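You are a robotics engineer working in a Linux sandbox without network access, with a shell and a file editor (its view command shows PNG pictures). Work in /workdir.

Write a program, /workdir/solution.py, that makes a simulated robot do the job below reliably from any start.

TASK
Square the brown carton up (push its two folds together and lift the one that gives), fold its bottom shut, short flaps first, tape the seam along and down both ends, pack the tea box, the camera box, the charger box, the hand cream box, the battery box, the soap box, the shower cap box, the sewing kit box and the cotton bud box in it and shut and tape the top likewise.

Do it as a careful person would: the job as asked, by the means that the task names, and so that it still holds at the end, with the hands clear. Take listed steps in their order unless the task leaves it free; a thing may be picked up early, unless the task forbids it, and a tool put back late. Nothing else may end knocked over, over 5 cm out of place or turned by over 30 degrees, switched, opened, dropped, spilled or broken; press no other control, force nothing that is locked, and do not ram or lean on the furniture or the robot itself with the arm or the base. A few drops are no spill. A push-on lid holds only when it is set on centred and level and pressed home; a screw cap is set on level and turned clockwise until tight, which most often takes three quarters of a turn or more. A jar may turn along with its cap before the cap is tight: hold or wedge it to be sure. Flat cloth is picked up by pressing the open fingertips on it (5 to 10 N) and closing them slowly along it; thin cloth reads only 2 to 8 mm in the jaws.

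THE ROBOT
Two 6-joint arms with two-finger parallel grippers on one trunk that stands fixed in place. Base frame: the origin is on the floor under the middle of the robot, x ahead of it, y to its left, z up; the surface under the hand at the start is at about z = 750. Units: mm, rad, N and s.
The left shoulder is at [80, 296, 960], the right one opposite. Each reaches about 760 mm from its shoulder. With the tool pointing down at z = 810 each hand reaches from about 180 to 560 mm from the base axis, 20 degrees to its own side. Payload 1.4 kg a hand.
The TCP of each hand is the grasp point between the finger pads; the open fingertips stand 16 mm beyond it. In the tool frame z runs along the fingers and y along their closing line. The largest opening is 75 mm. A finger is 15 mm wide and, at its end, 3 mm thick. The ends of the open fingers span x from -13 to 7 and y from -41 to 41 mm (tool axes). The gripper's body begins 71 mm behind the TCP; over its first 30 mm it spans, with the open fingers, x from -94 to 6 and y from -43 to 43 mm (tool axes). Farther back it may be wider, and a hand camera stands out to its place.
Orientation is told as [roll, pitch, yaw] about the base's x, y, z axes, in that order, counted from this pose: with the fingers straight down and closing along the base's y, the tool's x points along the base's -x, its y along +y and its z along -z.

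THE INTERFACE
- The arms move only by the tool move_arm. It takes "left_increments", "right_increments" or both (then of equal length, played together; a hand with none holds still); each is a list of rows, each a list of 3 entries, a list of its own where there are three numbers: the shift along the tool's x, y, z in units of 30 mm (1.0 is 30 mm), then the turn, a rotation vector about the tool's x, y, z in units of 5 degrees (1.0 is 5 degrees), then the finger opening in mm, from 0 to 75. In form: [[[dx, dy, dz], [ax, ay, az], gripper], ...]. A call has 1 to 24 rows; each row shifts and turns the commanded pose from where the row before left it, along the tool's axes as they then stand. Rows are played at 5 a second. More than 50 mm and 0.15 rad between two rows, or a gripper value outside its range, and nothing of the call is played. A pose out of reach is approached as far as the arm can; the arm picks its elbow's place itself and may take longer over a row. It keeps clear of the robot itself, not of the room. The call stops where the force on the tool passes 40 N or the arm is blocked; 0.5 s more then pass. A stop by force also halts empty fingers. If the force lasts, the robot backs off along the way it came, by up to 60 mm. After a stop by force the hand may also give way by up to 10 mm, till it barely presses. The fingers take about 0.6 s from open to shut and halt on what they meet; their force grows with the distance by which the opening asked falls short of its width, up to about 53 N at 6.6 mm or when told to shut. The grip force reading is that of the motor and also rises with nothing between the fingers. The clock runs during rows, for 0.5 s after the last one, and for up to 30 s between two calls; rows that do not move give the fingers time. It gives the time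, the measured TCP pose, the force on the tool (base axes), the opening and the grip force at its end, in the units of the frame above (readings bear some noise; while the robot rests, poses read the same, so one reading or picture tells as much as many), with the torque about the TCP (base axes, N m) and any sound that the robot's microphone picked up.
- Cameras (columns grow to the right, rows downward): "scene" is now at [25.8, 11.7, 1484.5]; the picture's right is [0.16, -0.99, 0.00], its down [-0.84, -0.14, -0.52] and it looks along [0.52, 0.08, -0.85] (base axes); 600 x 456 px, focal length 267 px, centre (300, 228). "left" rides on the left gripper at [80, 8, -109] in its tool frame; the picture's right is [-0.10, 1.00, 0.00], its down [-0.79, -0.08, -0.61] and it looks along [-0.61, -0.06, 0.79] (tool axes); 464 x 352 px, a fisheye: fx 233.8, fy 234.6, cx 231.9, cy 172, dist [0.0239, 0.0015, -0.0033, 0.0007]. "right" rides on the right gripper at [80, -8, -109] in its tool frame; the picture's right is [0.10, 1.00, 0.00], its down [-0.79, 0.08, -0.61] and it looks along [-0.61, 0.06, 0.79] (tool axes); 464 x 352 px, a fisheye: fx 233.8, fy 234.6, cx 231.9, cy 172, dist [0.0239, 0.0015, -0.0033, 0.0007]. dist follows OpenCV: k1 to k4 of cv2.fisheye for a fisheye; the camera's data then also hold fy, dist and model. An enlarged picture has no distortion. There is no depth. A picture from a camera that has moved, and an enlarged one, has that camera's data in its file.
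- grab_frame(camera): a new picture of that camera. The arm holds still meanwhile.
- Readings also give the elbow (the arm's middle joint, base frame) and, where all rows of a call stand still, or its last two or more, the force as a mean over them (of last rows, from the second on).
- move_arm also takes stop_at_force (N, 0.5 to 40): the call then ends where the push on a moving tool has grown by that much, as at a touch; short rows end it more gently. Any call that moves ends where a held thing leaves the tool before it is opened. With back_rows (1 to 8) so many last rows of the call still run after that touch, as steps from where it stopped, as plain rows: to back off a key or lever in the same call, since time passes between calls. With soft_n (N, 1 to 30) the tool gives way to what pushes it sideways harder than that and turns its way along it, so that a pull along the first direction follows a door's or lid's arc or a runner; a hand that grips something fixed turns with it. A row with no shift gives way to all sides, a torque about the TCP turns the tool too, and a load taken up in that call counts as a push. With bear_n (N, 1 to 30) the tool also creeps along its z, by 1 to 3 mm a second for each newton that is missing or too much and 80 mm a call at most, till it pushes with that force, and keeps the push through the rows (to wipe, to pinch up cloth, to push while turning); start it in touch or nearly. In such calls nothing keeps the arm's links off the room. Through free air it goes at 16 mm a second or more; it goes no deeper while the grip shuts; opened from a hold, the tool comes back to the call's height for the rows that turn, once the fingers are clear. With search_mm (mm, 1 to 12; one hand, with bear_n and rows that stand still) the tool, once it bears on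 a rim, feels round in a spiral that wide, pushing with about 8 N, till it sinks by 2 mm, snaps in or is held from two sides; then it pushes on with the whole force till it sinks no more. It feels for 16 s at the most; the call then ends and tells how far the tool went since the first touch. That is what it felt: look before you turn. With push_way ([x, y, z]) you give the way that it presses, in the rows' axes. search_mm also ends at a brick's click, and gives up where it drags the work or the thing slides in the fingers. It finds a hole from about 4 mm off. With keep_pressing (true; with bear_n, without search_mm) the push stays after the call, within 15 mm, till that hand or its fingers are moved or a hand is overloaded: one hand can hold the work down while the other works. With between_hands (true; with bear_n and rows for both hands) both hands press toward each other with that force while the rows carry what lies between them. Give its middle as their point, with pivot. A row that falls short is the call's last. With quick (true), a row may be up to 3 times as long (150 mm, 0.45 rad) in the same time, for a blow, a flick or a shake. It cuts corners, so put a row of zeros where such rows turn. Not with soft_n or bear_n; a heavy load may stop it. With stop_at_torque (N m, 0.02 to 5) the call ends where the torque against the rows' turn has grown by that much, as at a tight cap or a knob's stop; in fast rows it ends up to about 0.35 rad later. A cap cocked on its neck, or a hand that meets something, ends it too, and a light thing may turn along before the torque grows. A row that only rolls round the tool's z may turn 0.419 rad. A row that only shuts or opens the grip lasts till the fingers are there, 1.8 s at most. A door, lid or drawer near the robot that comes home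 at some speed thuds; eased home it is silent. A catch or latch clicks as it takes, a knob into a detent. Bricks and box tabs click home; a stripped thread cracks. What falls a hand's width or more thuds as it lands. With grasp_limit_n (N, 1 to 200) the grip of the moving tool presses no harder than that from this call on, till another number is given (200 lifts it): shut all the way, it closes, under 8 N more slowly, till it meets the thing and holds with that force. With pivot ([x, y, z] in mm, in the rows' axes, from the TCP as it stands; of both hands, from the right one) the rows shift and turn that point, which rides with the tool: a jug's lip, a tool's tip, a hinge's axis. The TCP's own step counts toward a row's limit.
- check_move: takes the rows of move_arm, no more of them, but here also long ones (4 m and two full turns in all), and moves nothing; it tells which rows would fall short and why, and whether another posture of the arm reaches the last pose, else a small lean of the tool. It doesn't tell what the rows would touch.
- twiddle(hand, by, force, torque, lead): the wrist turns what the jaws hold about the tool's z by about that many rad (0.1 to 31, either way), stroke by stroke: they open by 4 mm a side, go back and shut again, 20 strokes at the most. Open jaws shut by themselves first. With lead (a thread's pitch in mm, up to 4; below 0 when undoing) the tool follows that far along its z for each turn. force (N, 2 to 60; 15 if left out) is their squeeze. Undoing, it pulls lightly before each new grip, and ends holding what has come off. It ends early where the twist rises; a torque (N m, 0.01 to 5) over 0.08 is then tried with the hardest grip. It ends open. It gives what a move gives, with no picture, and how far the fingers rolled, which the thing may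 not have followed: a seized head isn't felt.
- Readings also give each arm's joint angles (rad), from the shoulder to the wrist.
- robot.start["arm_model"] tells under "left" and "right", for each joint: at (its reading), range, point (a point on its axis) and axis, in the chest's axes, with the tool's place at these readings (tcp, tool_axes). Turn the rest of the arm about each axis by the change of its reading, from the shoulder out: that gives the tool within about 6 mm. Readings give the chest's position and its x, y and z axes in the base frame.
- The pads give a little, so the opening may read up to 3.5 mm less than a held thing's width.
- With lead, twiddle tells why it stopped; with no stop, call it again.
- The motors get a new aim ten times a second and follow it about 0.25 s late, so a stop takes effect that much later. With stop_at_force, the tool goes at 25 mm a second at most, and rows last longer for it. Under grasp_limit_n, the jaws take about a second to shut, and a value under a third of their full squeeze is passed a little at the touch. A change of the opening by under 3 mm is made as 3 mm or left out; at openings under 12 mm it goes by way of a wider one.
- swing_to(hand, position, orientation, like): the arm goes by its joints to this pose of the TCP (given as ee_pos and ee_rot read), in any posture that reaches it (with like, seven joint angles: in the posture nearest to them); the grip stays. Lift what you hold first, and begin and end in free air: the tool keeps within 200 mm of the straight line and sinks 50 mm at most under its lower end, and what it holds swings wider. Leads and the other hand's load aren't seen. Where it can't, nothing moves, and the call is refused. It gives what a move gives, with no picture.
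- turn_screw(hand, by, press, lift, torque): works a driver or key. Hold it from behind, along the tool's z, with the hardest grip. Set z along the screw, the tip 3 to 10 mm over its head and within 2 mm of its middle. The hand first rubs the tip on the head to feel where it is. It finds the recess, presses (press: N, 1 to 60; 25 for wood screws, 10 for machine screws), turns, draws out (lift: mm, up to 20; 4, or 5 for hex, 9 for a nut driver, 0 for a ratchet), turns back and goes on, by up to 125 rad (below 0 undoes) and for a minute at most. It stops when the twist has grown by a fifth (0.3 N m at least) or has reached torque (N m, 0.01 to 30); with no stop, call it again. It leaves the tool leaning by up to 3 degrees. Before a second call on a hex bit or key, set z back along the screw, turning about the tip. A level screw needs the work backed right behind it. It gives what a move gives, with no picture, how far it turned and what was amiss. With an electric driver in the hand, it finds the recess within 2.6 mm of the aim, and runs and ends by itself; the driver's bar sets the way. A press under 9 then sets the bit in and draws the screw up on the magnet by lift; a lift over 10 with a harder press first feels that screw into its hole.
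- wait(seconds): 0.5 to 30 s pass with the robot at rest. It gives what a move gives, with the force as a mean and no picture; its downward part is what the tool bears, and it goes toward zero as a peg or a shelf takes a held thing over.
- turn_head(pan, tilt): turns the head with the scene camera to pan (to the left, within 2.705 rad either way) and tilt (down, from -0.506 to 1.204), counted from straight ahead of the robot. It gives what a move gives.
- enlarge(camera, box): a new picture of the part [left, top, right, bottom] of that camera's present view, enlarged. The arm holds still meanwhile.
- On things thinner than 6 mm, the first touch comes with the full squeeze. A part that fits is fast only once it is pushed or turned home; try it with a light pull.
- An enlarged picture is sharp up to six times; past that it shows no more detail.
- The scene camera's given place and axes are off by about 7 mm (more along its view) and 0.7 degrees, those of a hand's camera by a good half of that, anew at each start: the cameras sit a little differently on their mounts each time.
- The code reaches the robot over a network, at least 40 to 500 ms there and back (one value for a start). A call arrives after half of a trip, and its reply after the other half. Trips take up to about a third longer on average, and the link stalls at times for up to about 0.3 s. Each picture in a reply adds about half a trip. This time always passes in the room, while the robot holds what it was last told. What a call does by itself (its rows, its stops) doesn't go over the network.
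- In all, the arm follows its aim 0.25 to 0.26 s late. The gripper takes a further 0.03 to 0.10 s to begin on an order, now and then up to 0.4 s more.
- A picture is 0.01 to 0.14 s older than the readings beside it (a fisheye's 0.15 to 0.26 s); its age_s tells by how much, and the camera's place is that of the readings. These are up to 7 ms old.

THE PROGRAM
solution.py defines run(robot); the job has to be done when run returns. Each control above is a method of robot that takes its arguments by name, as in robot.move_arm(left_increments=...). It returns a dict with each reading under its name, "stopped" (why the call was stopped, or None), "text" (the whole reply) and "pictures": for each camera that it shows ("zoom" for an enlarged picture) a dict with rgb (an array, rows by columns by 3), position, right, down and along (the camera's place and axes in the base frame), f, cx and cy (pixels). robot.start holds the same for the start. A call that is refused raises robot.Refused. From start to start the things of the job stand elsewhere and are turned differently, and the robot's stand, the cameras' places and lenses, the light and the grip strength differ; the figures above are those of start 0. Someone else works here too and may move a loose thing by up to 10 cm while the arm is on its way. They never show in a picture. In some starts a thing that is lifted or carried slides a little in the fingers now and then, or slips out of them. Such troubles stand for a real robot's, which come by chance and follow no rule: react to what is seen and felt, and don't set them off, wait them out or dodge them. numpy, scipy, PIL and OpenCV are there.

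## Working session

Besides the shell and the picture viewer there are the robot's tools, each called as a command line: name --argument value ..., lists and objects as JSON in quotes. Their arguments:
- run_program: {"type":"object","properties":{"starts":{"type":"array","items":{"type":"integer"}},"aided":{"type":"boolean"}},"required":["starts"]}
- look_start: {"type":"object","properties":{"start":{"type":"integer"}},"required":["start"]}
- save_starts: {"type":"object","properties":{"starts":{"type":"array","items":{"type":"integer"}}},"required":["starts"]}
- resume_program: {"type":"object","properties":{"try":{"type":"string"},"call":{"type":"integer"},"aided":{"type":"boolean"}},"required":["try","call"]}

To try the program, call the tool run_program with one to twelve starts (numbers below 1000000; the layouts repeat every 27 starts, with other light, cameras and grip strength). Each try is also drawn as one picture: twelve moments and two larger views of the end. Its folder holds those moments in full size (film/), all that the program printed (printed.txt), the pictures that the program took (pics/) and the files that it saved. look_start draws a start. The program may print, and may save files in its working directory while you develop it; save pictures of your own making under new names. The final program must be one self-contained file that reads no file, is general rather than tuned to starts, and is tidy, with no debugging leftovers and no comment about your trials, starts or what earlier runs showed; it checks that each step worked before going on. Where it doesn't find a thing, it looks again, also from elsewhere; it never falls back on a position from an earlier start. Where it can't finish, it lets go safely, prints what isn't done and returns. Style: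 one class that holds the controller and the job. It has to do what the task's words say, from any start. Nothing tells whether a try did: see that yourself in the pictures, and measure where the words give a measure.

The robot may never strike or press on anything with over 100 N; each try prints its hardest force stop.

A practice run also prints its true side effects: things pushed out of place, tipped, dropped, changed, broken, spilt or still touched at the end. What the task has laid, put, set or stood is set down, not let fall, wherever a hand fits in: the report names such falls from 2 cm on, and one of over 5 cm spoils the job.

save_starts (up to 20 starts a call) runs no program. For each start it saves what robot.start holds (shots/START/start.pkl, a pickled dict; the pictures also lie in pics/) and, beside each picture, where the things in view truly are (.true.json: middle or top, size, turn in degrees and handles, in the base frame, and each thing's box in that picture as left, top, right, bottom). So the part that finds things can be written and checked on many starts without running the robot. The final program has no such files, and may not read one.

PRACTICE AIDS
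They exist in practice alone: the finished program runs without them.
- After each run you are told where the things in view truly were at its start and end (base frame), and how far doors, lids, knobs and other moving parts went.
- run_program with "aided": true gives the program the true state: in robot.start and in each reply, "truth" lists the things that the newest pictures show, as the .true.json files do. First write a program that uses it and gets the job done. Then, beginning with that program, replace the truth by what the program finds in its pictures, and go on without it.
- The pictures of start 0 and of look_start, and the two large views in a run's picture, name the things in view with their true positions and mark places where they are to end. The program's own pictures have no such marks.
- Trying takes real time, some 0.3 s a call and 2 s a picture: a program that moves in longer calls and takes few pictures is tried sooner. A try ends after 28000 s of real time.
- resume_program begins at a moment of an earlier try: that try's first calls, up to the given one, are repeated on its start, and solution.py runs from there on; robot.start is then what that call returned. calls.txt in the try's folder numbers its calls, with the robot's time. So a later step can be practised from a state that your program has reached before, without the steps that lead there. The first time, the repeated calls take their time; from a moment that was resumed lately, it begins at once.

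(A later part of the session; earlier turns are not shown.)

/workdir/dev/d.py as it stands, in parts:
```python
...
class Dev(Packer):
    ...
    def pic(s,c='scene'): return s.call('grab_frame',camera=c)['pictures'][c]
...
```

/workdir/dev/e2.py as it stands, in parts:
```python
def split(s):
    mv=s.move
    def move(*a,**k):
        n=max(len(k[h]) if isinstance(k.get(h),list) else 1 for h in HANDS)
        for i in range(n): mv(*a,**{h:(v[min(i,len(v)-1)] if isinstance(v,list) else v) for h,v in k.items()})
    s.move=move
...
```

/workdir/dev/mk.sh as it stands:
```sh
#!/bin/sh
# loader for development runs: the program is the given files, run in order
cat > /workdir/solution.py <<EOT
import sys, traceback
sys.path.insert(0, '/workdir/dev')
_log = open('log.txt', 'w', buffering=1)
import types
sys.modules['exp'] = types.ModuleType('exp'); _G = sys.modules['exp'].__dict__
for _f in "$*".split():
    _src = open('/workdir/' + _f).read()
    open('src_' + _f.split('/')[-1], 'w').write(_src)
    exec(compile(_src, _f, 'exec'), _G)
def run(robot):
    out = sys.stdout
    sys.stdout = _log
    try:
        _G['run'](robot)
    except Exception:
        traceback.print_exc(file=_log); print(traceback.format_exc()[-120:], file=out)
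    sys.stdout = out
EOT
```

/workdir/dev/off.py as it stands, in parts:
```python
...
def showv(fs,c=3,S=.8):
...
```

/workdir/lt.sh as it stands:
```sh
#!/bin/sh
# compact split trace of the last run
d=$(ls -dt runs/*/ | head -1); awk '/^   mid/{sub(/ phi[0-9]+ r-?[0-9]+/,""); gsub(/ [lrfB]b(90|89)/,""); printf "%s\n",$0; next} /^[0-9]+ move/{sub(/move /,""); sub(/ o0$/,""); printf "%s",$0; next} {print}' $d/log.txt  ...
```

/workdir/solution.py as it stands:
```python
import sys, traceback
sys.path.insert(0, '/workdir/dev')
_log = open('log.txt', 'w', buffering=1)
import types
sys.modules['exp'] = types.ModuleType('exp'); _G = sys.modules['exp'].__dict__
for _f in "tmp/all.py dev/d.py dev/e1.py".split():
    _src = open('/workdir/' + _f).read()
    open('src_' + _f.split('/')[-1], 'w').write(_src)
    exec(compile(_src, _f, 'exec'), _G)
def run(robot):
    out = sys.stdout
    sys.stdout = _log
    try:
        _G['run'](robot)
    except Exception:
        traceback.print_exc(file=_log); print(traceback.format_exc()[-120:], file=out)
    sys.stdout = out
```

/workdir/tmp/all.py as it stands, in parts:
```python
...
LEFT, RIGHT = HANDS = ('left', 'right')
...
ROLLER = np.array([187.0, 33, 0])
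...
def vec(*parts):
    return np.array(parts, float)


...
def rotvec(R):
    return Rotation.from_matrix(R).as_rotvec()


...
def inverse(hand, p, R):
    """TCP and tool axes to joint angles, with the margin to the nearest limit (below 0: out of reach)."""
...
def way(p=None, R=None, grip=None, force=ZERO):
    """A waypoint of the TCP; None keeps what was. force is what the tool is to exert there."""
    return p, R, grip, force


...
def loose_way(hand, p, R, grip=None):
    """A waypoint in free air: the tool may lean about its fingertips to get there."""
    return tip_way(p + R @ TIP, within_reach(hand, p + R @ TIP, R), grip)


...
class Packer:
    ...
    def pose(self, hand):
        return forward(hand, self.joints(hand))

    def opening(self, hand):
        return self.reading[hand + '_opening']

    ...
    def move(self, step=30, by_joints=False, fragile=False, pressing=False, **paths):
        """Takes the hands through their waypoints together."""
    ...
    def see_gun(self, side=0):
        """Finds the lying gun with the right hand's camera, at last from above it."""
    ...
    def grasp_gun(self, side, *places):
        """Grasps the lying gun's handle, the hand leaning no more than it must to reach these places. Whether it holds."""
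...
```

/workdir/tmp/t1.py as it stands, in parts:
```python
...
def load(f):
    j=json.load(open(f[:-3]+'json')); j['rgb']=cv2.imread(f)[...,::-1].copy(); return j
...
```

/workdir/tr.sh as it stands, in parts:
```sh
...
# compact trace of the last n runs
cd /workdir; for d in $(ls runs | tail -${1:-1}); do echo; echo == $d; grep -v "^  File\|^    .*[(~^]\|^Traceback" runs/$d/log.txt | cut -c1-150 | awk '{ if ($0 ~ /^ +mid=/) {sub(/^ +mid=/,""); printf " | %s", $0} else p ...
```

```bash
cd /workdir && awk '/ck .* long2/{p=1} p{print}' runs/151_start1036/log.txt | cut -c1-170 | head -70; grep -n " gun " runs/151_start1036/log.txt | head -20
```

```text
--ck 729 long2 t 1244.5
732 gun [ 350. -660.] 21 m=0.37 None
STOP 738 stopped in row 12 (right hand): the held thing left the tool; the commanded pose is now the measured one
742 gun [ 334. -710.] 29 m=0.66 None
745 gun [ 332. -712.] 29 m=0.81 None
747 gun [ 331. -712.] 28 m=0.81 None
757 gun [ 354. -640.] 19 m=0.83 None
--ck 758 gun2 t 1290.0
761 gun [ 357. -643.] 18 m=0.39 None
STOP 766 stopped in row 15 (right hand): the held thing left the tool; the commanded pose is now the measured one
770 gun [ 395. -538.] -183 m=0.00 None
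773 gun [ 420. -717.] -193 m=0.00 None
775 gun [ 308. -840.] 0 m=0.00 None
777 gun [ 431. -743.] -182 m=0.00 None
779 gun [ 412. -744.] -182 m=0.00 None
781 gun [ 379. -759.] -159 m=0.00 None
TROUBLE 781 <lambda>:2197 close:1704 tape:1655 take_gun:1534 see_gun:1115
Trouble: cannot find the tape gun
791 carton 456 -159 31 90 86 86 50 55 S q=0.98  thud, thud
795 carton 457 -160 30 90 90 90 84 91 S q=0.96 
--ck 795 long2 t 1343.6
797 gun [ 384. -729.] -182 m=0.00 None
799 gun [ 325. -782.] 13 m=0.00 None
801 gun [ 304. -837.] 1 m=0.00 None
803 gun [ 428. -743.] -183 m=0.00 None
805 gun [ 407. -745.] -182 m=0.00 None
807 gun [ 391. -748.] -158 m=0.00 None
TROUBLE 807 <lambda>:2197 close:1704 tape:1655 take_gun:1534 see_gun:1115
Trouble: cannot find the tape gun
816 carton 456 -158 30 90 86 86 50 55 S q=0.98 
821 carton 457 -160 30 90 90 90 84 92 S q=0.95 
--ck 821 long2 t 1374.3
823 gun [ 385. -726.] -184 m=0.00 None
825 gun [ 331. -800.] 1 m=0.00 None
827 gun [ 355. -903.] 113 m=0.00 None
829 gun [ 429. -742.] -183 m=0.00 None
831 gun [ 406. -746.] -181 m=0.00 None
833 gun [ 385. -750.] -154 m=0.00 None
TROUBLE 833 <lambda>:2197 close:1704 tape:1655 take_gun:1534 see_gun:1115
Trouble: cannot find the tape gun
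842 carton 456 -158 31 90 86 86 50 56 S q=0.98 
845 carton 457 -160 30 90 90 90 84 92 S q=0.96 
--ck 845 long2 t 1403.2
847 gun [ 375. -726.] -182 m=0.00 None
849 gun [ 320. -795.] 22 m=0.00 None
851 gun [ 307. -852.] -9 m=0.00 None
853 gun [ 429. -743.] -183 m=0.00 None
855 gun [ 411. -749.] -180 m=0.00 None
857 gun [ 388. -748.] -169 m=0.00 None
TROUBLE 857 <lambda>:2197 close:1704 tape:1655 take_gun:1534 see_gun:1115
Trouble: cannot find the tape gun
867 gun [ 388. -726.] -183 m=0.00 None
869 gun [ 391. -709.] -183 m=0.00 None
871 gun [ 413. -726.] -150 m=0.00 None
873 gun [ 429. -742.] -186 m=0.00 None
875 gun [ 409. -745.] -182 m=0.00 None
877 gun [ 389. -749.] -154 m=0.00 None
TROUBLE 877 <lambda>:2201 shift_gun:1147 see_gun:1115
Trouble: cannot find the tape gun
886 carton 456 -158 31 90 86 86 50 55 S q=0.98 
888 gun [ 386. -728.] -184 m=0.00 None
890 gun [ 302. -799.] 5 m=0.00 None
892 gun [ 322. -880.] -3 m=0.00 None
894 gun [ 430. -741.] -183 m=0.00 None
896 gun [ 408. -746.] -183 m=0.00 None
898 gun [ 388. -739.] -172 m=0.00 None
TROUBLE 898 <lambda>:2201 shift_gun:1147 see_gun:1115
Trouble: cannot find the tape gun
907 carton 456 -158 31 90 86 86 50 55 S q=0.98 
909 gun [ 383. -727.] -183 m=0.00 None
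6:29 gun [ 609. -503.] -10 m=0.22 None
7:31 gun [ 600. -512.] -15 m=0.74 None
8:33 gun [ 607. -510.] -16 m=0.82 None
9:44 gun [ 347. -652.] 22 m=0.83 None
10:--ck 45 gun t 68.0
54:306 gun [ 351. -654.] 21 m=0.34 None
135:732 gun [ 350. -660.] 21 m=0.37 None
137:742 gun [ 334. -710.] 29 m=0.66 None
138:745 gun [ 332. -712.] 29 m=0.81 None
139:747 gun [ 331. -712.] 28 m=0.81 None
140:757 gun [ 354. -640.] 19 m=0.83 None
142:761 gun [ 357. -643.] 18 m=0.39 None
144:770 gun [ 395. -538.] -183 m=0.00 None
145:773 gun [ 420. -717.] -193 m=0.00 None
146:775 gun [ 308. -840.] 0 m=0.00 None
147:777 gun [ 431. -743.] -182 m=0.00 None
148:779 gun [ 412. -744.] -182 m=0.00 None
149:781 gun [ 379. -759.] -159 m=0.00 None
155:797 gun [ 384. -729.] -182 m=0.00 None
156:799 gun [ 325. -782.] 13 m=0.00 None
```

```bash
cd /workdir && cat src/a_xgun.py && awk '/def see_gun/{p=1} /def place_flat|def see_flat|def drag/{p=0} p{print}' tmp/all.py | head -70; sed -n '/def straddle/,/def close/p' src/d_job.py
```

```text
def ring(radius, angles):
    """Points on the upper face of the lying gun's roll, from the place on the handle where it is gripped."""
    return vec(82, 25, 24) + radius * heading(angles)


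def find_gun(view):
    """The grip and yaw of the lying tape gun by its blue hub and handle and its orange roll, and how well they match."""
    def share(mask, places, yaws, points):
        pixels = project(view, places[:, None] + points @ turn(Z, -yaws))
        return (sample(mask, pixels).sum(1)) / (sample(view.clear, pixels).sum(1) + 0.1 * len(points))

    def edge_score(x, reach):
        axes = turn(Z, x[:, 3])
        step, seen = steps(view, x[:, None, None, :3] + rims @ axes.transpose(0, 2, 1)[:, None], reach)
        return (contrast(step) * seen).mean(1) + box_score(view, vec(60, 11, 16), x[:, :3] + axes @ vec(-48, 0, -1), axes, reach)

    warmth = view.sharp[..., 0] - view.sharp[..., 1]
    warmth -= np.median(warmth[view.clear > 0])
    blue, orange = np.float32(warmth < -0.3) * view.clear, np.float32(warmth > 0.3) * view.clear
    around, handle = np.arange(0, 360, 24), grid(np.arange(-100, 5, 8), (-5, 5), (12,))
    places = grid(np.arange(220, 820, 7), np.arange(-760, -120, 7), (GUN_GRIP,))
    hubs = share(blue, places, 0, ring(27, around)) * share(orange, places, 0, ring(46, around))
    yaws = np.arange(-180, 180, 3)
    places = places[hubs.argmax()] + ring(0, 0) - ring(0, 0) @ turn(Z, -yaws)
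    handles = share(blue, places, yaws, handle)
    best = np.argmax(np.convolve(handles, np.ones(3), 'same'))
    rims = np.concatenate([ring(radius, around[:, None] + np.linspace(-10, 10, 7)) for radius in (37.5, 55)])
    x = climb(edge_score, (*places[best], yaws[best]), (5, 5, 0, 3), 15)[0]
    return x[:3], x[3], min(hubs.max(), handles[best])


def find_roller(view, guess, R, doubt, table_tint):
    """How far from a guess the held gun's roller is, by its dark near end, and how well that matches.

    R are the hand's axes, and the rows of doubt are the shifts that are to be expected."""
    def score(tries, _):
        def share(*radii):
            points = np.concatenate([radius * heading(np.arange(0, 360, 20)) for radius in radii]) - 26 * Z
            return sample(dark, project(view, guess + tries[:, None] @ doubt + points @ R.T)).mean(1)
        return share(4, 8, 10) - 0.7 * share(17, 21) - 0.015 * norm(tries) ** 2

    grey, level = norm(view.sharp[..., :2] - table_tint) < 0.25, view.sharp[..., 2]
    dark = np.float32(grey & (level < np.percentile(level, 80) - 0.7))
    x, match = climb(score, np.zeros(len(doubt)), np.full(len(doubt), 1.1), 16, 200)
    return x @ doubt, match
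    def see_gun(self, side=0):
        """Finds the lying gun with the right hand's camera, at last from above it."""
        for attempt in range(6):
            if self.gun:
                grip, nose = self.gun[0], heading(self.gun[1])
                camera = nose * (side if side and not attempt else self.gun_side())
                self.swing(right=loose_way(RIGHT, grip + 150 * Z + 22 * (nose + camera), tool_axes(-Z, camera), 75))
            else:
                self.park(RIGHT, aside=50 * attempt)
            grip, yaw, match = find_gun(self.look(RIGHT))
            self.report_gun(grip, yaw, match)
            expected, self.gun = self.gun, (grip, yaw) if match > 0.3 else None
            if expected and self.gun and self.gun_is_at(*expected, 30):
                return
        raise RuntimeError('cannot find the tape gun')

    def gun_is_at(self, grip, yaw, tolerance):
        return norm(self.gun[0] - grip) < tolerance and abs(wrap(self.gun[1] - yaw)) < tolerance / 2.3

    def grasp_gun(self, side, *places):
        """Grasps the lying gun's handle, the hand leaning no more than it must to reach these places. Whether it holds."""
        def axes(yaw, lean, tilt):
            return turn(Z, yaw) @ turn(X, tilt) @ tool_axes(X * sin(lean) - Z * cos(lean), side * X)

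        def margin(slant):
            return min(0.05, *[inverse(RIGHT, p + 50 * Z, axes(yaw, *slant))[1] for p, yaw in (self.gun, *places)])

        slants = sorted(product(range(-24, 41, 4), range(-40, 41, 5)), key=lambda slant: np.abs(slant) @ (1, 6))
        grip, R = self.gun[0], axes(self.gun[1], *(max(slants, key=margin) if places else slants[0]))
        self.limit_grip(RIGHT, 200)
        self.swing(right=loose_way(RIGHT, grip + 110 * Z, R, 60))
        self.move(right=way(grip + 50 * Z, R))
        self.settle(RIGHT)
        self.move(15, right=[way(grip), way(grip=0)])
        if 18 < self.opening(RIGHT) < 25 + 30 * abs(R[2, 1]):
            self.load[RIGHT], self.taken[RIGHT] = (5.0, side * vec(54, -15, 0)), (grip, R)
            return True
        self.move(right=[way(grip=75), way(grip + 50 * Z)])
        return False

    def holds_gun(self):
        return abs(self.opening(RIGHT) - 21.5) < 3.5

    def shift_gun(self, to_grip, to_yaw):
        """Lifts the lying gun a little and lays it down elsewhere."""
        for _ in range(5):
            self.see_gun()
            if self.gun_is_at(to_grip, to_yaw, 20):
                return self.park(RIGHT)
            self.gun_home = self.gun_home or self.gun
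            if self.grasp_gun(self.gun_side(), (to_grip, to_yaw)):
                to_R = turn(Z, to_yaw - self.gun[1]) @ self.want[RIGHT][1]
                self.move(15, right=[way(self.gun[0] + 22 * Z), way(to_grip + 22 * Z, to_R)])
                self.release(RIGHT, to_grip)
                self.gun = to_grip, to_yaw
        raise RuntimeError('the tape gun does not stay in the hand')

    def gun_place(self):
        """Where the gun lies out of the carton's way, turned so that it can be taken the other way round for taping."""
        azimuth = np.degrees(np.arcsin((self.lane - 215) / 450))
        return np.r_[(arm_base(RIGHT) + 450 * heading(azimuth))[:2], GUN_GRIP], azimuth + 70

    def set_gun_aside(self):
        self.shift_gun(*self.gun_place())

    # ---------------------------------------------------------------- squaring

    def straddle(self, b, z, force=ZERO, a=-75, grip=52):
        """The left hand's open fingertips, one for each long flap."""
        R = tool_axes(self.u * sin(35) - Z * cos(35), -self.u)
        return tip_way(self.at(a, b, z), within_reach(LEFT, self.at(a, b, z), R, (2, 1, 2), 0.04), grip, force)

    # ---------------------------------------------------------------- taping

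    def take_gun(self):
        """Picks the lying gun up with the hand camera toward its nose, and anew if it has slipped in the fingers."""
        for _ in range(6):
            self.see_gun(1)
            if not self.gun_is_at(*self.gun_place(), 26):
                self.set_gun_aside()
                continue
            if not self.grasp_gun(1):
                continue
            self.contact[RIGHT] = ROLLER
            grip, R = self.want[RIGHT][:2]
            self.move(15, right=[way(grip + 50 * Z), loose_way(RIGHT, grip + 200 * Z, R)])
            if self.holds_gun():
                self.swing(right=self.roller(240, 70, 12))
            if not self.holds_gun():
                self.forget(RIGHT)
            elif self.see_roller():
                return
            else:
                self.lay_gun_down()
        raise RuntimeError('the tape gun does not stay in the hand')

    def lay_gun_down(self):
        self.swing(right=self.roller(240, 150 if self.upright else 80, 12))
        self.put_back(RIGHT)

    def roller(self, a, z, lean, push=(0, 0), skew=0, b=0):
        """The gun nose down with its roller over the seam; push is along u and z."""
        u = heading(self.yaw - 90 + skew)
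        R = turn(u, -4) @ tool_axes(np.cross(Z, u), u * sin(lean) - Z * cos(lean))
        return way(self.at(a, b, z) - R @ self.contact[RIGHT], R, 0, push[0] * self.u + push[1] * Z)

    def see_roller(self):
        """Holds the roller beside the carton's right end and finds where it sits in the hand. Whether it was found."""
        for a in 165, 195:
            self.move(right=self.roller(a, 35, 12))
            self.settle(RIGHT)
            p, R = self.pose(RIGHT)
            guess = p + R @ ROLLER
            shift, match = find_roller(self.zoom(guess, 110), guess, R, (R * (5, 5, 12)).T, self.table_tint)
            self.report_roller(ROLLER + shift @ R, match)
            if match > 0.55:
                self.contact[RIGHT] = ROLLER + shift @ R
                return True
        return False

    def see_roller_on_top(self):
        """Corrects the right hand's readings by where the roller is seen to stand on the carton."""
        self.feel(RIGHT, Z, 25)
        p, R = self.pose(RIGHT)
        guess = p + R @ self.contact[RIGHT]
        shift, match = find_roller(self.zoom(guess, 110), guess, R, 9 * np.array([X, Y]), self.table_tint)
        self.report_roller(self.contact[RIGHT] + shift @ R, match)
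        if match > 0.5:
            self.correct(RIGHT, shift)

    def roll(self, *path):
        """Rolls the gun along a path. Gives what was heard: a rip is tape running off, a snap is tape parting."""
        self.sounds = []
        self.move(8, fragile=True, right=list(path))
        return re.findall('rip|snap', ' '.join(self.sounds)) or ['nothing']

    def anchor(self, z, force=ZERO, back=0, grip=None):
        """The left fingertips on the far left corner of the shut carton, out of the gun's way."""
        R = tool_axes(heading(-100) * sin(66) - Z * cos(66), -Z) @ turn(Z, -55)
        p = self.at(-80, 64, z) - back * R[:, 2]
        return tip_way(p, within_reach(LEFT, p, R), grip, force)

    def start_tape(self):
        """Lays tape up the right end and onto the top, while the left hand holds the flaps down."""
        roller, end, top = self.roller, False, False
        for again in range(3):
            if again and not self.see_roller():
                break
            self.move(15, right=roller(158, -46, 12))
            self.settle(RIGHT)
            self.move(8, right=[roller(134, -46, 12), roller(134, -46, 12, (-4.5, 0))])
            self.feel(RIGHT, self.u, 25)
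            self.troller()
            end |= self.roll(roller(134, -46, 12, (-4.5, 0)), roller(134, -6, 12, (-4.5, 0.5)))[-1] == 'rip'
            self.move(8, right=[roller(134, 14, 12), roller(130, 34, 12), roller(100, 32, 12), roller(102, 19, 12),
                                roller(102, 19, 12, (0, -7))])
            self.see_roller_on_top()
            top |= self.roll(roller(102, 19, 12, (0, -7)), roller(35, 19, 12, (-0.5, -7)))[-1] == 'rip'
            self.sealed |= top
            self.troller()
            if end and top:
                return
            self.move(15, right=[roller(35, 19, 12), roller(60, 120, 12), roller(170, 120, 12)])
        raise RuntimeError('the tape does not take')

    def finish_tape(self):
        """Lays the tape on along the seam and down the left end, and tears it off."""
        skew = np.clip(45 - self.yaw, 0, 16)

        def roller(a, z, lean, push=(0, 0), b=0):
            return self.roller(a, z, lean, push, skew * min(lean / 54, 1), b)

        self.move(left=[self.straddle(0, 7), self.straddle(0, 50), self.straddle(30, 70, a=-200)])
        self.swing(left=self.anchor(50, back=40, grip=0))
        self.move(left=self.anchor(25))
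        self.move(12, left=[self.anchor(10), self.anchor(10, (-12 if self.upright else -15) * Z)])
        for a, lean in (-25, 27), (-88, 50):
            self.roll(roller(a, 19, lean, (-0.5, -7)))
            self.see_roller_on_top()
        self.roll(roller(-110, 19, 54, (-0.5, -7)))
        self.note_('far edge')
        self.troller()
        self.move(8, right=[roller(-120, 19, 55), roller(-148, 18, 58)])
        for b in 0, -9, 9:
            self.move(8, right=[roller(-150, -8, 58, b=b), roller(-137, -8, 58, b=b), roller(-137, -8, 58, (4.5, 0), b)])
            self.feel(RIGHT, self.u, 25)
            heard = self.roll(*[roller(-137, z, lean, (4.5, -0.5), b) for z, lean in ((-8, 58), (-30, 58), (-50, 54))])
            self.note_('down')
            self.troller()
            self.move(8, right=[roller(-137, -48, 54, b=b), roller(-160, -42, 52)])
            if heard[0] == 'rip':
                break
        self.move(left=[self.anchor(10), self.anchor(24, back=8), self.anchor(55, back=30)])
        self.park(LEFT)
        self.move(right=self.roller(-170, 75, 40, skew=skew))

    def tape(self):
        """Tapes the seam of the flaps that the left hand holds down, and checks the tape."""
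        self.take_gun()
        self.start_tape()
        self.finish_tape()
        self.lay_gun_down()
        self.park()
        self.see_standing(SHUT, (1, 1, 5, 5), 25)
        view = self.zoom(self.origin, 150)
        covered, left_end = taped_share(view, self.table_tint, self.origin, self.yaw), end_is_taped(view, self.origin, self.yaw)
        self.report_tape(left_end, covered)
        if covered < 0.97 or not left_end:
            raise RuntimeError('the tape does not cover the seam and both ends')
        self.taped, self.creased, self.folds = True, False, vec(*SHUT)

    def on_front_flap(self, fold, grip=None, back=0):
        """The right hand's pinch from above on the middle of the front flap."""
        Q = turn(self.u, -fold)
        R = Q @ tool_axes(-self.u * sin(15) - Z * cos(15), self.u)
        return loose_way(RIGHT, self.at(0, -84, 4) + Q @ ((62 + back) * Z), R, grip)

    def haul(self, centre, yaw):
        """Draws the open carton to a place by its front flap, which is bent out of the short flaps' way if they are up."""
        fold, pinch = self.folds[2], self.on_front_flap
        self.swing(right=[pinch(fold / 2, 55, 110), pinch(fold, 55, 60)])
        self.settle(RIGHT, tolerance=4)
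        self.move(right=[pinch(fold), way(grip=0)])
        self.check_pinch(RIGHT)
        if self.stacks and not self.creased:
            self.move(15, right=[pinch(angle) for angle in (-15, -30, -10)])
            self.folds[2] = fold = -3
        self.set_frame(np.r_[centre[:2], self.origin[2]], yaw)
        self.move(12, right=[pinch(fold), way(grip=34)])
        self.move(right=pinch(fold, back=70))
        self.rise(RIGHT)
        self.see_standing(self.folds, 5, 18)

    def close(self, centre, yaw):
```

```bash
cd /workdir && cat tmp/raw.py | head -30; ls runs/151_start1036/v_*gun* | head -12 | tr '\n' ' '; grep -h " gun \[" runs/151_*/log.txt runs/135_*/log.txt | awk '{print $(NF-1)}' | sort | uniq -c | awk '{printf "%s:%s ",$2,$1}'
```

```text
import sys; sys.path.insert(0,'/workdir/dev')
from off import *
ims=[kept(f'runs/{sys.argv[1]}*t{a.split(":")[0]}/v_{int(a.split(":")[1]):04d}_*')[1] for a in sys.argv[3:]]
tile(ims,min(len(ims),int(1500/600/float(sys.argv[2]))),float(sys.argv[2]))
runs/151_start1036/v_0029_gun.pkl runs/151_start1036/v_0031_gun.pkl runs/151_start1036/v_0033_gun.pkl runs/151_start1036/v_0044_gun.pkl runs/151_start1036/v_0306_gun.pkl runs/151_start1036/v_0318_gun.pkl runs/151_start1036/v_0326_gun.pkl runs/151_start1036/v_0333_gun.pkl runs/151_start1036/v_0335_gun.pkl runs/151_start1036/v_0354_gun.pkl runs/151_start1036/v_0732_gun.pkl runs/151_start1036/v_0742_gun.pkl m=0.00:49 m=0.18:1 m=0.22:1 m=0.27:1 m=0.29:1 m=0.33:1 m=0.34:2 m=0.37:2 m=0.39:3 m=0.41:1 m=0.43:1 m=0.44:1 m=0.47:1 m=0.48:1 m=0.49:1 m=0.50:6 m=0.51:1 m=0.55:12 m=0.56:2 m=0.61:3 m=0.62:1 m=0.63:1 m=0.65:1 m=0.66:6 m=0.70:3 m=0.71:2 m=0.72:5 m=0.73:2 m=0.74:2 m=0.77:2 m=0.79:2 m=0.81:12 m=0.82:12 m=0.83:88 
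```

```bash
cd /workdir && grep -n "^def " -A1 dev/off.py | head -40; cat > tmp/ov.py <<'EOF'
import sys; sys.path.insert(0,'/workdir/dev')
from off import *
import inspect
print(inspect.getsource(kept))
EOF
python3 tmp/ov.py; ls dev
```

```text
6:def kept(f):
7-    (c,pic,pos,axes,clear),tint,a=pickle.load(open(glob.glob(f)[0],'rb')); v=make_view(pic); h,w=v.clear.shape
--
9:def poly(im,v,l,col): cv2.polylines(im,[(np.clip(project(v,l),-2000,2000)*16).astype(np.int32)],False,col,1,cv2.LINE_AA,4)
10:def drawbox(im,v,b,col=(0,255,0)):
11-    for e in EDGES:
--
13:def drawc(im,v,x,st,col=(0,255,0)):
14-    P=carton_panels(x[None],st)[0]; L=SEGMENTS@P.reshape(48,3)
--
16:def tile(ims,c=3,S=1):
17-    ims=[cv2.resize(i,(int(600*S),int(456*S))) for i in ims]; ims+=[ims[0]*0]*(-len(ims)%c); cv2.imwrite('tmp/a.png',np.vstack([np.hstack(ims[i:i+c]) for i in range(0,len(ims),c)])[...,::-1])
18:def showv(fs,c=3,S=.8):
19-    ims=[]
def kept(f):
    (c,pic,pos,axes,clear),tint,a=pickle.load(open(glob.glob(f)[0],'rb')); v=make_view(pic); h,w=v.clear.shape
    return v._replace(position=pos,axes=axes,clear=np.unpackbits(clear)[:h*w].reshape(h,w).astype(np.float32)),pic['rgb'].copy(),tint,a

__pycache__
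base.py
body.py
build.py
d.py
drystub.py
e1.py
e1_full.py
e1_t.py
e2.py
e3.py
ed.py
geo.py
gun.py
ik.py
kin.py
mk.sh
off.py
sq.py
vis.py
```

```bash
cd /workdir && cat > tmp/ov.py <<'EOF'
import sys; sys.path.insert(0,'/workdir/dev')
from off import *
showv([glob.glob(f'runs/{sys.argv[1]}*t{a.split(":")[0]}/v_{int(a.split(":")[1]):04d}_*')[0] for a in sys.argv[4:]],int(sys.argv[2]),float(sys.argv[3]))
EOF
python3 tmp/ov.py 151 3 0.75 1036:44 1036:306 1036:732 1036:742 1036:757 1036:761
```

```text
(no output)
```

View /workdir/tmp/a.png

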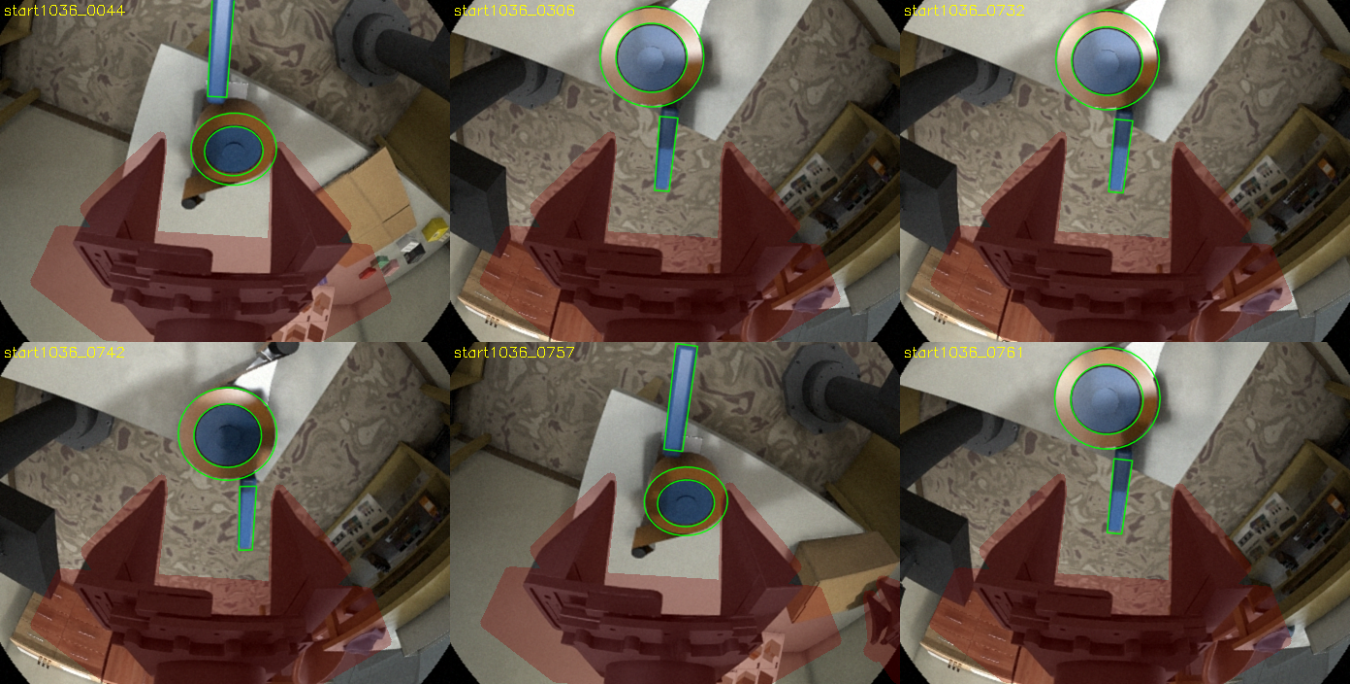

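```bash
cd /workdir && grep -B1 -A2 "right hand): the held thing" runs/12[2-9]_*/log.txt runs/13[0-5]_*/log.txt runs/151_*/log.txt | sed 's/runs.//; s/.log.txt//; s/; the commanded.*//; s/(right hand): the held thing left the tool/LEFT/' | cut -c1-110 | grep -B1 -A2 "LEFT" | head -70; sed -n '/def take_stock/,/def see_gun/p' tmp/all.py | head -90; sed -n '/def put_back/,/^    def [a-z_]*(self.*):$/p' tmp/all.py | head -20
```

```text
122_start21-221 gun [ 408. -611.] 29 m=0.77 None
122_start21:STOP 227 stopped in row 6 LEFT
122_start21-232 gun [ 414. -625.] 35 m=0.83 None
122_start21-241 roller [1.1 2.4 6.8] m=0.99 seen [162.    7.   34.6]
--
122_start22-729 gun [ 371. -672.] 20 m=0.66 None
122_start22:STOP 732 stopped in row 13 LEFT
122_start22-737 gun [ 412. -785.] 61 m=0.83 None
122_start22-739 gun [ 413. -791.] 60 m=0.83 None
--
135_start1014-710 gun [ 425. -617.] 24 m=0.81 None
135_start1014:STOP 716 stopped in row 5 LEFT
135_start1014-723 gun [ 424. -633.] 30 m=0.83 None
135_start1014-725 gun [ 427. -634.] 30 m=0.81 None
--
135_start1017-334 gun [ 345. -657.] 20 m=0.41 None
135_start1017:STOP 340 stopped in row 5 LEFT
135_start1017-344 gun [ 348. -664.] 22 m=0.39 None
135_start1017-354 roller [ 1.5  4.6 17.7] m=0.95 seen [160.9  17.   30.3]
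--
151_start1036-732 gun [ 350. -660.] 21 m=0.37 None
151_start1036:STOP 738 stopped in row 12 LEFT
151_start1036-742 gun [ 334. -710.] 29 m=0.66 None
151_start1036-745 gun [ 332. -712.] 29 m=0.81 None
--
151_start1036-761 gun [ 357. -643.] 18 m=0.39 None
151_start1036:STOP 766 stopped in row 15 LEFT
151_start1036-770 gun [ 395. -538.] -183 m=0.00 None
151_start1036-773 gun [ 420. -717.] -193 m=0.00 None
    def take_stock(self):
        """Finds the boxes and the carton, and calibrates the arms and cameras on the boxes."""
        self.rise()
        self.call('turn_head', pan=0, tilt=1.0)
        self.see_table()
        self.find_boxes(*BOXES)
        self.see_flat(self.on_table(165, -55), 60)
        self.calibrate({hand: self.survey(hand) for hand in HANDS})
        self.see_table()
        self.see_flat(self.flat.centre, 15)
        self.lane = np.clip(self.origin[1] - 30, -130, -75)

    # ---------------------------------------------------------------- calibration

    def vantage(self, hand, pitch, roll):
        """The pose with that wrist from which the hand's camera sees most of the boxes near by."""
        p = grid(np.arange(340, 620, 30), SIDE[hand] * np.arange(-30, 330, 30), (915,))
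        out = heading(bearing((p - arm_base(hand)).T))
        R = tool_axes(out * cos(pitch) - Z * sin(pitch), -out) @ turn(Z, roll * SIDE[hand])
        local = (np.array([box.centre for box in self.boxes.values()]) - p[:, None]) @ R - vec(80, 0, -109)
        tilt, aside = np.degrees(np.arctan2(-local[..., 0], local[..., 2])), np.abs(unit(local)[..., 1])
        worth = (tilt > 2) * (tilt < 45) * (aside < 0.65) * np.where(tilt > 28, 0.4, 1) * 300 / np.maximum(norm(local), 260)
        best = np.argmax(worth.sum(1) - 0.1 * self.awkwardness(hand, '', p, R, 75)[0])
        return way(p[best], R[best], 75)

    def sightings(self, view):
        """Where the boxes in a hand camera's view are, as the camera's present pose has it."""
        def outline(box):
            return box.centre + EDGES[:, ::3].reshape(-1, 3) * box.half @ turn(Z, -box.yaw)

        def open_to_view(name, box):
            rays = outline(box) + np.linspace(0, 0.5, 12)[:, None, None] * (view.position - outline(box))
            free = np.min([gap(other, rays).min(0) for key, other in self.boxes.items() if key != name], 0) > 0
            return (free * sample(view.clear, project(view, outline(box)))).mean()

        def score(x, reach):
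            Q = spin(x[:, :3])
            return sum(box_score(view, box.half, view.position + x[:, 3:] + Q @ (box.centre - view.position),
                                 Q @ turn(Z, box.yaw), reach) for box in near.values())

        near = {name: box for name, box in self.boxes.items()
                if norm(box.centre - view.position) < 480 and open_to_view(name, box) > 0.5}
        if len(near) < 2:
            return {}
        x = climb(score, np.zeros(6), (2.5, 2.5, 2.5, 8, 8, 6), 20, 240)[0]
        Q = spin(x[:3])
        given, view = view, view._replace(position=view.position - Q.T @ x[3:], axes=Q.T @ view.axes)
        fits = {name: fit_box(view, box, (3, 3, 3, 3)) for name, box in near.items() if open_to_view(name, box) > 0.8}
        return {name: given.position + Q @ (box.centre - view.position) for name, (box, score) in fits.items() if score > 1}

    def survey(self, hand):
        """What the hand's camera sees of the boxes and of its own fingertips, in the tool frame."""
        seen, views = [], []
        for pitch, roll in (80, 0), (72, -85), (52, 0), (66, 70):
            self.swing(**{hand: self.vantage(hand, pitch, roll)})
            view, (p, R) = self.look(hand), self.pose(hand)
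            views.append(view.sharp[..., 2])
            seen += [(self.joints(hand), name, RANGE * (point - view.position) @ R) for name, point in self.sightings(view).items()]
        guesses = project(view, p + FINGERTIPS @ R.T)
        pixels = np.array([fingertip_pixel(np.max(views, 0), guess) for guess in guesses])
        tips = sight(view, pixels) @ view.axes.T @ R if abs(np.diff((pixels - guesses)[:, 1])) < 6 else np.zeros((2, 3))
        self.park(hand)
        return seen, tips, (view.position - p) @ R

    def calibrate(self, surveys):
        """Finds the errors of the joints' readings and of the three cameras' mounts."""
        def boxes(error):
            eye, rays = self.head.position + self.head.axes @ error[:3], centres - self.head.position
            rays = rays @ self.head.axes @ spin(error[3:]).T @ self.head.axes.T
            return dict(zip(self.boxes, eye + rays * (centres[:, 2:] - eye[2]) / rays[:, 2:]))

        def residuals(x):
            places, parts = boxes(x[:6]), []
            for hand, error in zip(HANDS, x[6:].reshape(2, 12)):
                seen, tips, eye = surveys[hand]
                joints, names, rays = map(np.array, zip(*seen))
                p, R = forward(hand, joints + np.radians(error[:6]))
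                eye, rays = eye + error[6:9], rays @ spin(error[9:]).T
                miss = np.einsum('nji,nj->ni', R, [places[name] for name in names] - p) - eye - rays
                miss -= 0.75 * unit(rays) * (miss * unit(rays)).sum(1, keepdims=True)
                parts += [miss * 90 / norm(rays)[:, None], 2 * np.cross(FINGERTIPS - eye, tips @ spin(error[9:]).T)]
            return np.concatenate(parts)

        centres = np.array([box.centre for box in self.boxes.values()])
        x = refine(residuals, vec(4, 4, 9, *[0.4] * 3, *[0.45, 0.6, 0.8, 1.3, 1.3, 1.6, 5, 3, 6, 0.3, 0.3, 0.3] * 2))
        if np.median(norm(residuals(x))) > 2:
            raise RuntimeError('the cameras do not agree on where the boxes are')
        self.mount['scene'] = x[:6]
        self.boxes = {name: self.boxes[name]._replace(centre=centre) for name, centre in boxes(x[:6]).items()}
        for hand, error in zip(HANDS, x[6:].reshape(2, 12)):
    def put_back(self, hand):
        """Returns what a hand holds to where it was taken."""
        (p, R), (q, Q) = self.taken[hand], self.want[hand][:2]
        lift = max(985 - (q + Q @ self.contact[hand])[2], 0) * Z
        self.swing(**{hand: [loose_way(hand, q + lift, Q), loose_way(hand, p + 200 * Z, R)]})
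        self.move(**{hand: way(p + 50 * Z, R)})
        self.release(hand, p)

    # ---------------------------------------------------------------- the tape gun

    def gun_side(self):
```

```bash
cd /workdir && grep -n "^73[0-9]\|^74[0-2]\|^76[0-9]" runs/151_start1036/calls.txt | cut -c1-150; cat > dev/e3.py <<'EOF'
def st(s,tag):
    s.pic('right'); t={t['name']:t for t in s.lasttruth}.get('blue tape gun'); p,R=s.pose(RIGHT)
    print(tag,'p',p.round(),'op',s.opening(RIGHT),'gf',s.reading['right_gripper_force'],'zax',(R[:,2]*57).round(),t and ((vec(*t['centre'])-p)@R).round(),t and ((vec(*t['handles'][0])-p)@R).round(),t and t['tilt'],s.sounds); s.sounds=[]
def run(robot):
    s=Dev(robot,'auto'); s.quiet=1
    s.see_gun(1); print(s.grasp_gun(1)); st(s,'grasp')
    s.contact[RIGHT] = ROLLER
    grip, R = s.want[RIGHT][:2]
    w=loose_way(RIGHT, grip + 200 * Z, R); print(np.degrees(rotvec(R.T@w[1])),w[0]-grip, inverse(RIGHT,grip,R),inverse(RIGHT,*w[:2]))
    for k in 15,30,50:
        s.move(15,right=way(grip+k*Z)); st(s,k)
    for k in .2,.4,.6,.8,1:
        s.move(15,right=way(grip+50*Z+k*(w[0]-grip-50*Z),R@Rotation.from_rotvec(k*rotvec(R.T@w[1])).as_matrix())); st(s,k)
EOF
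dev/mk.sh tmp/all.py dev/d.py dev/e3.py
```

```text
730:730 1249.7 s move_arm
731:731 1250.7 s move_arm
732:732 1250.7 s grab_frame
733:733 1251.7 s move_arm
734:734 1253.2 s move_arm
735:735 1254.2 s move_arm
736:736 1254.9 s move_arm
737:737 1257.9 s move_arm
738:738 1261.1 s move_arm
739:739 1262.9 s move_arm
740:740 1264.2 s move_arm
741:741 1265.0 s swing_to
742:742 1265.0 s grab_frame
760:760 1295.5 s move_arm
761:761 1295.6 s grab_frame
762:762 1296.5 s move_arm
763:763 1297.9 s move_arm
764:764 1298.8 s move_arm
765:765 1301.8 s move_arm
766:766 1306.0 s move_arm
767:767 1307.2 s move_arm
768:768 1308.5 s move_arm
769:769 1309.3 s swing_to
```

resume_program --try "151_start1036" --call 729 --aided true

```text
start 1036: the program ran to its end; ended at 1269 s after 27 calls; force stops 0; side effects: post carton back top is still touched; post carton front top is still touched; picture: runs/152_start1036/film.png
truly, at the start (base frame, mm): tea box middle [403.0, 135.0, 773.0], turned 112.0 degrees; brown carton inside top [482.0, -99.0, 838.0], turned -107.0 degrees; camera box middle [529.0, 211.0, 772.0], turned -148.0 degrees; charger box middle [496.0, 83.0, 767.0], turned -84.0 degrees; hand cream box middle [636.0, 192.0, 768.0], turned 23.0 degrees; battery box middle [759.0, -95.0, 764.0], turned -129.0 degrees; soap box middle [411.0, 292.0, 762.0], turned 92.0 degrees; shower cap box middle [617.0, 82.0, 762.0], turned 98.0 degrees; sewing kit box middle [697.0, 114.0, 760.0], turned -166.0 degrees; cotton bud box middle [735.0, -188.0, 761.0], turned 53.0 degrees; brown carton back bottom flap middle [386.0, -247.0, 762.0], turned to 0.0 degrees (shut 90.0, open 0.0); brown carton front bottom flap middle [434.0, -84.0, 752.0],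 turned to 0.0 degrees (shut 90.0, open 0.0); brown carton left bottom flap middle [448.0, -52.0, 759.0], turned to 0.0 degrees (shut 90.0, open 0.0); brown carton back wall middle [476.0, -274.0, 762.0], turned to 178.0 degrees (shut 90.0, open 0.0); brown carton left wall middle [534.0, -78.0, 759.0], turned to 2.0 degrees (shut 90.0, open 0.0); brown carton back top flap middle [566.0, -301.0, 762.0], turned to 0.0 degrees (shut 90.0, open 0.0)
truly, at the end (base frame, mm): brown carton middle [525.0, -114.0, 802.0], turned -60.0 degrees; tea box middle [445.0, -91.0, 780.0], turned -59.0 degrees; brown carton inside top [449.0, -157.0, 758.0], turned -60.0 degrees; camera box middle [495.0, -162.0, 779.0], turned -59.0 degrees; charger box middle [439.0, -204.0, 774.0], turned -57.0 degrees; hand cream box middle [389.0, -138.0, 775.0], turned 124.0 degrees; battery box middle [449.0, -94.0, 817.0], turned -58.0 degrees; soap box middle [394.0, -136.0, 805.0], turned -57.0 degrees; shower cap box middle [500.0, -163.0, 814.0], turned -55.0 degrees; sewing kit box middle [428.0, -195.0, 799.0], turned 124.0 degrees; brown carton left top flap middle [413.0, -91.0, 849.0], turned to 90.0 degrees (shut 90.0, open 0.0); brown carton left wall middle [390.0, -55.0, 802.0], turned to 87.9 degrees (shut 90.0, open 0.0); brown carton back top flap middle [415.0, -184.0, 854.0], turned to 89.3 degrees (shut 90.0, open 0.0); brown carton front top flap middle [487.0, -136.0, 853.0], turned to 90.3 degrees (shut 90.0, open 0.0); brown carton left bottom flap middle [413.0, -91.0, 755.0], turned to 89.7 degrees (shut 90.0, open 0.0); brown carton back wall middle [377.0, -206.0, 802.0], turned to 92.1 degrees (shut 90.0, open 0.0)
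truly, parts that move: brown carton back bottom flap turns from 90 (shut) to 0 (open) degrees: 0 at the start, -0.5 to 90.3 on the way, 89.9 at the end; brown carton front bottom flap turns from 90 (shut) to 0 (open) degrees: 0 at the start, -1.5 to 89.9 on the way, 89.9 at the end; brown carton left bottom flap turns from 90 (shut) to 0 (open) degrees: 0 at the start, -2.3 to 103.8 on the way, 89.7 at the end; brown carton back wall turns from 90 (shut) to 0 (open) degrees: 178 at the start, 60.2 to 178 on the way, 92.1 at the end; brown carton left wall turns from 90 (shut) to 0 (open) degrees: 2 at the start, 2 to 119.8 on the way, 87.9 at the end; brown carton back top flap turns from 90 (shut) to 0 (open) degrees: 0 at the start, -8.9 to 89.4 on the way, 89.3 at the end; brown carton left top flap turns from 90 (shut) to 0 (open) degrees: 0 at the start, -39.3 to 101.1 on the way, 90 at the end; brown carton front top flap turns from 90 (shut) to 0 (open) degrees: 0 at the start, -0.6 to 90.3 on the way, 90.3 at the end
```

```bash
cd /workdir && ./lt.sh 20
```

```text
732 gun [ 350. -660.] 21 m=0.33 None
True
grasp p [ 350. -661.  779.] op 21.8 gf 51.9 zax [ -0.  -0. -57.] [ 49. -18.   0.] [-44.   1.   0.] 0 []
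[-6. -0.  0.] [ -0.7   1.7 199.9] (array([-1. ,  0.9,  1.4,  0.9,  1.6,  1.8]), np.float64(0.2788714517471542)) (array([-1. ,  0.6,  1. ,  1.4,  1.6,  1.8]), np.float64(0
15 p [ 351. -659.  791.] op 21.8 gf 51.4 zax [ -0.   0. -57.] [ 47. -18.   1.] [-46.   1.   1.] 1 []
30 p [ 351. -663.  811.] op 21.8 gf 52.4 zax [  0.  -0. -57.] [ 48. -18.   1.] [-45.   0.   0.] 0 []
50 p [ 351. -662.  830.] op 21.8 gf 52.1 zax [  0.   0. -57.] [ 48. -18.   1.] [-45.  -0.   1.] 0 []
0.2 p [ 351. -663.  862.] op 21.8 gf 52.2 zax [  0.  -1. -57.] [ 46. -18.   1.] [-47.  -0.   0.] 1 []
STOP 748 stopped in row 2 (right hand): the held thing left the tool; the commanded pose is now the measured one
0.4 p [ 360. -663.  907.] op 0.0 gf 35.2 zax [  4.  -3. -57.] None None None []
0.6 p [ 360. -663.  936.] op 0.0 gf 34.9 zax [  5.  -5. -57.] None None None []
0.8 p [ 361. -661.  966.] op 0.0 gf 35.5 zax [  5.  -5. -57.] None None None []
1 p [ 361. -659.  998.] op 0.0 gf 34.9 zax [  6.  -7. -56.] None None None []
```

```bash
cd /workdir && sed -n '/def see_table/,/def find_boxes/p' tmp/all.py | head -50; grep -n "^def find_table" -A32 tmp/all.py; cat > tmp/t.py <<'EOF'
import sys,types,pickle,glob
m=types.ModuleType('exp'); sys.modules['exp']=m; exec(open('tmp/all.py').read(),m.__dict__); globals().update({k:v for k,v in m.__dict__.items() if k[:2]!='__'})
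np.set_printoptions(precision=0,suppress=True)
L={}
for f in sorted(glob.glob('runs/1[2-5]*/ck_2[5-9]_*.pkl')):
    try: d=pickle.load(open(f,'rb'))
    except Exception as e: continue
    if d['stage']=='stock': L[int(f.split('start')[1].split('/')[0])%27]=(f,d)
pickle.dump({k:v[0] for k,v in L.items()},open('tmp/stock.pkl','wb'))
print([k for k in L[10][1]])
EOF
python3 tmp/t.py
```

```text
    def see_table(self):
        """Finds the table, and with it the leaflet on it and the wall and the door's lever beside it."""
        self.head = self.look('scene')
        self.table, self.table_tint = find_table(self.head)
        for name, (ahead, left, up, *half) in FIXTURES.items():
            self.fixtures[name] = Block(self.on_table(ahead, left) + up * Z, self.table.yaw, vec(*half))

    def take_stock(self):
        """Finds the boxes and the carton, and calibrates the arms and cameras on the boxes."""
        self.rise()
        self.call('turn_head', pan=0, tilt=1.0)
        self.see_table()
        self.find_boxes(*BOXES)
        self.see_flat(self.on_table(165, -55), 60)
        self.calibrate({hand: self.survey(hand) for hand in HANDS})
        self.see_table()
        self.see_flat(self.flat.centre, 15)
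        self.lane = np.clip(self.origin[1] - 30, -130, -75)

    # ---------------------------------------------------------------- calibration

    def vantage(self, hand, pitch, roll):
        """The pose with that wrist from which the hand's camera sees most of the boxes near by."""
        p = grid(np.arange(340, 620, 30), SIDE[hand] * np.arange(-30, 330, 30), (915,))
        out = heading(bearing((p - arm_base(hand)).T))
        R = tool_axes(out * cos(pitch) - Z * sin(pitch), -out) @ turn(Z, roll * SIDE[hand])
        local = (np.array([box.centre for box in self.boxes.values()]) - p[:, None]) @ R - vec(80, 0, -109)
        tilt, aside = np.degrees(np.arctan2(-local[..., 0], local[..., 2])), np.abs(unit(local)[..., 1])
        worth = (tilt > 2) * (tilt < 45) * (aside < 0.65) * np.where(tilt > 28, 0.4, 1) * 300 / np.maximum(norm(local), 260)
        best = np.argmax(worth.sum(1) - 0.1 * self.awkwardness(hand, '', p, R, 75)[0])
        return way(p[best], R[best], 75)

    def sightings(self, view):
        """Where the boxes in a hand camera's view are, as the camera's present pose has it."""
        def outline(box):
            return box.centre + EDGES[:, ::3].reshape(-1, 3) * box.half @ turn(Z, -box.yaw)

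        def open_to_view(name, box):
            rays = outline(box) + np.linspace(0, 0.5, 12)[:, None, None] * (view.position - outline(box))
            free = np.min([gap(other, rays).min(0) for key, other in self.boxes.items() if key != name], 0) > 0
            return (free * sample(view.clear, project(view, outline(box)))).mean()

        def score(x, reach):
            Q = spin(x[:, :3])
            return sum(box_score(view, box.half, view.position + x[:, 3:] + Q @ (box.centre - view.position),
                                 Q @ turn(Z, box.yaw), reach) for box in near.values())

        near = {name: box for name, box in self.boxes.items()
                if norm(box.centre - view.position) < 480 and open_to_view(name, box) > 0.5}
        if len(near) < 2:
327:def find_table(view):
328-    """The free part of the table's top by its front edge and its left end, and its tint."""
329-    def edge_score(poses, reach):
330-        edge = (grid((0,), range(-495, 400, 10), (TABLE,)) + poses[:, None, :1] * X) @ turn(Z, -poses[:, 1])
331-        step, seen = steps(view, edge.reshape(len(poses), -1, 10, 3), reach)
332-        return (contrast(step) * seen).sum(1)
333-
334-    tint = np.median(sample(view.sharp, project(view, grid(range(480, 700, 10), range(50, 330, 10), (TABLE,)))), 0)
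335-    unlike = norm(view.sharp[..., :2] - tint[:2])
336-    like = (np.float32(unlike < 0.08) * (view.sharp[..., 2] > tint[2] - 0.45) - 0.5) * view.clear
337-    poses = grid(range(100, 420, 4), range(-52, 53, 2))
338-    across = grid((-30, -18, -6, 6, 18, 30), range(-450, 451, 30), (TABLE,))
339-    pixels = project(view, (across + poses[:, None, :1] * X) @ turn(Z, -poses[:, 1]))
340-    distance, yaw = climb(edge_score, poses[(sample(like, pixels) @ np.sign(across[:, 0])).argmax()], (4, 1))[0]
341-    strip = grid(distance + vec(12, 24, 36), range(350, 850, 4), (TABLE,)).reshape(3, -1, 3)
342-    on_table = sample(unlike, project(view, strip @ turn(Z, -yaw))).min(0) < 0.13
343-    end = strip[0, np.cumsum(on_table - 0.85).argmax(), 1]
344-    return Block(turn(Z, yaw) @ vec(distance + 256, end - 600, TABLE), yaw, vec(252, 600, 100)), tint[:2]
345-
346-
347-def find_box(view, name, half, table, table_tint, taken):
348-    """Searches the table, but for the blocks taken, for a box with these half sizes. Gives the best match and its score."""
349-    xs, ys = np.arange(200, 850, 4), np.arange(-520, 600, 4)
350-    points = grid(xs, ys, (TABLE + 2 * half[2],)).reshape(len(xs), len(ys), 3)
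351-    pixels = project(view, points)
352-    tints = sample(view.sharp, pixels)
353-    around = np.dstack([np.broadcast_to(table_tint, (len(xs), len(ys), 2)), cv2.medianBlur(np.uint8(tints[..., 2] * 40), 35) / 40])
354-    like = np.exp(-tint_miss(view, name, tints, around) ** 2 / 2) * sample(view.clear, pixels)
355-    blobs = (cv2.blur(like, (9, 9)) - cv2.blur(like, (29, 29))) * (gap(table, points) < -38)
356-    for block in taken:
357-        blobs *= gap(block, points * (1, 1, 0) + (TABLE + 9) * Z) > 0
358-    best = None, 0
359-    for _ in range(4):
['T', 'n', 'cam', 'sounds', 'boxes', 'fixtures', 'tried', 'unseen', 'stacks', 'gun', 'gun_home', 'headroom', 'astray', 'taken', 'squared', 'creased', 'sealed', 'taped', 'upright', 'offset', 'mount', 'trim', 'felt', 'drift', 'contact', 'load', 'sent', 'want', 'lasttruth', 'quiet', 'tr', 'head', 'table', 'table_tint', 'lying', 'shear', 'folds', 'origin', 'yaw', 'u', 'v', 'flat', 'lane', 'key', 'stage']
```

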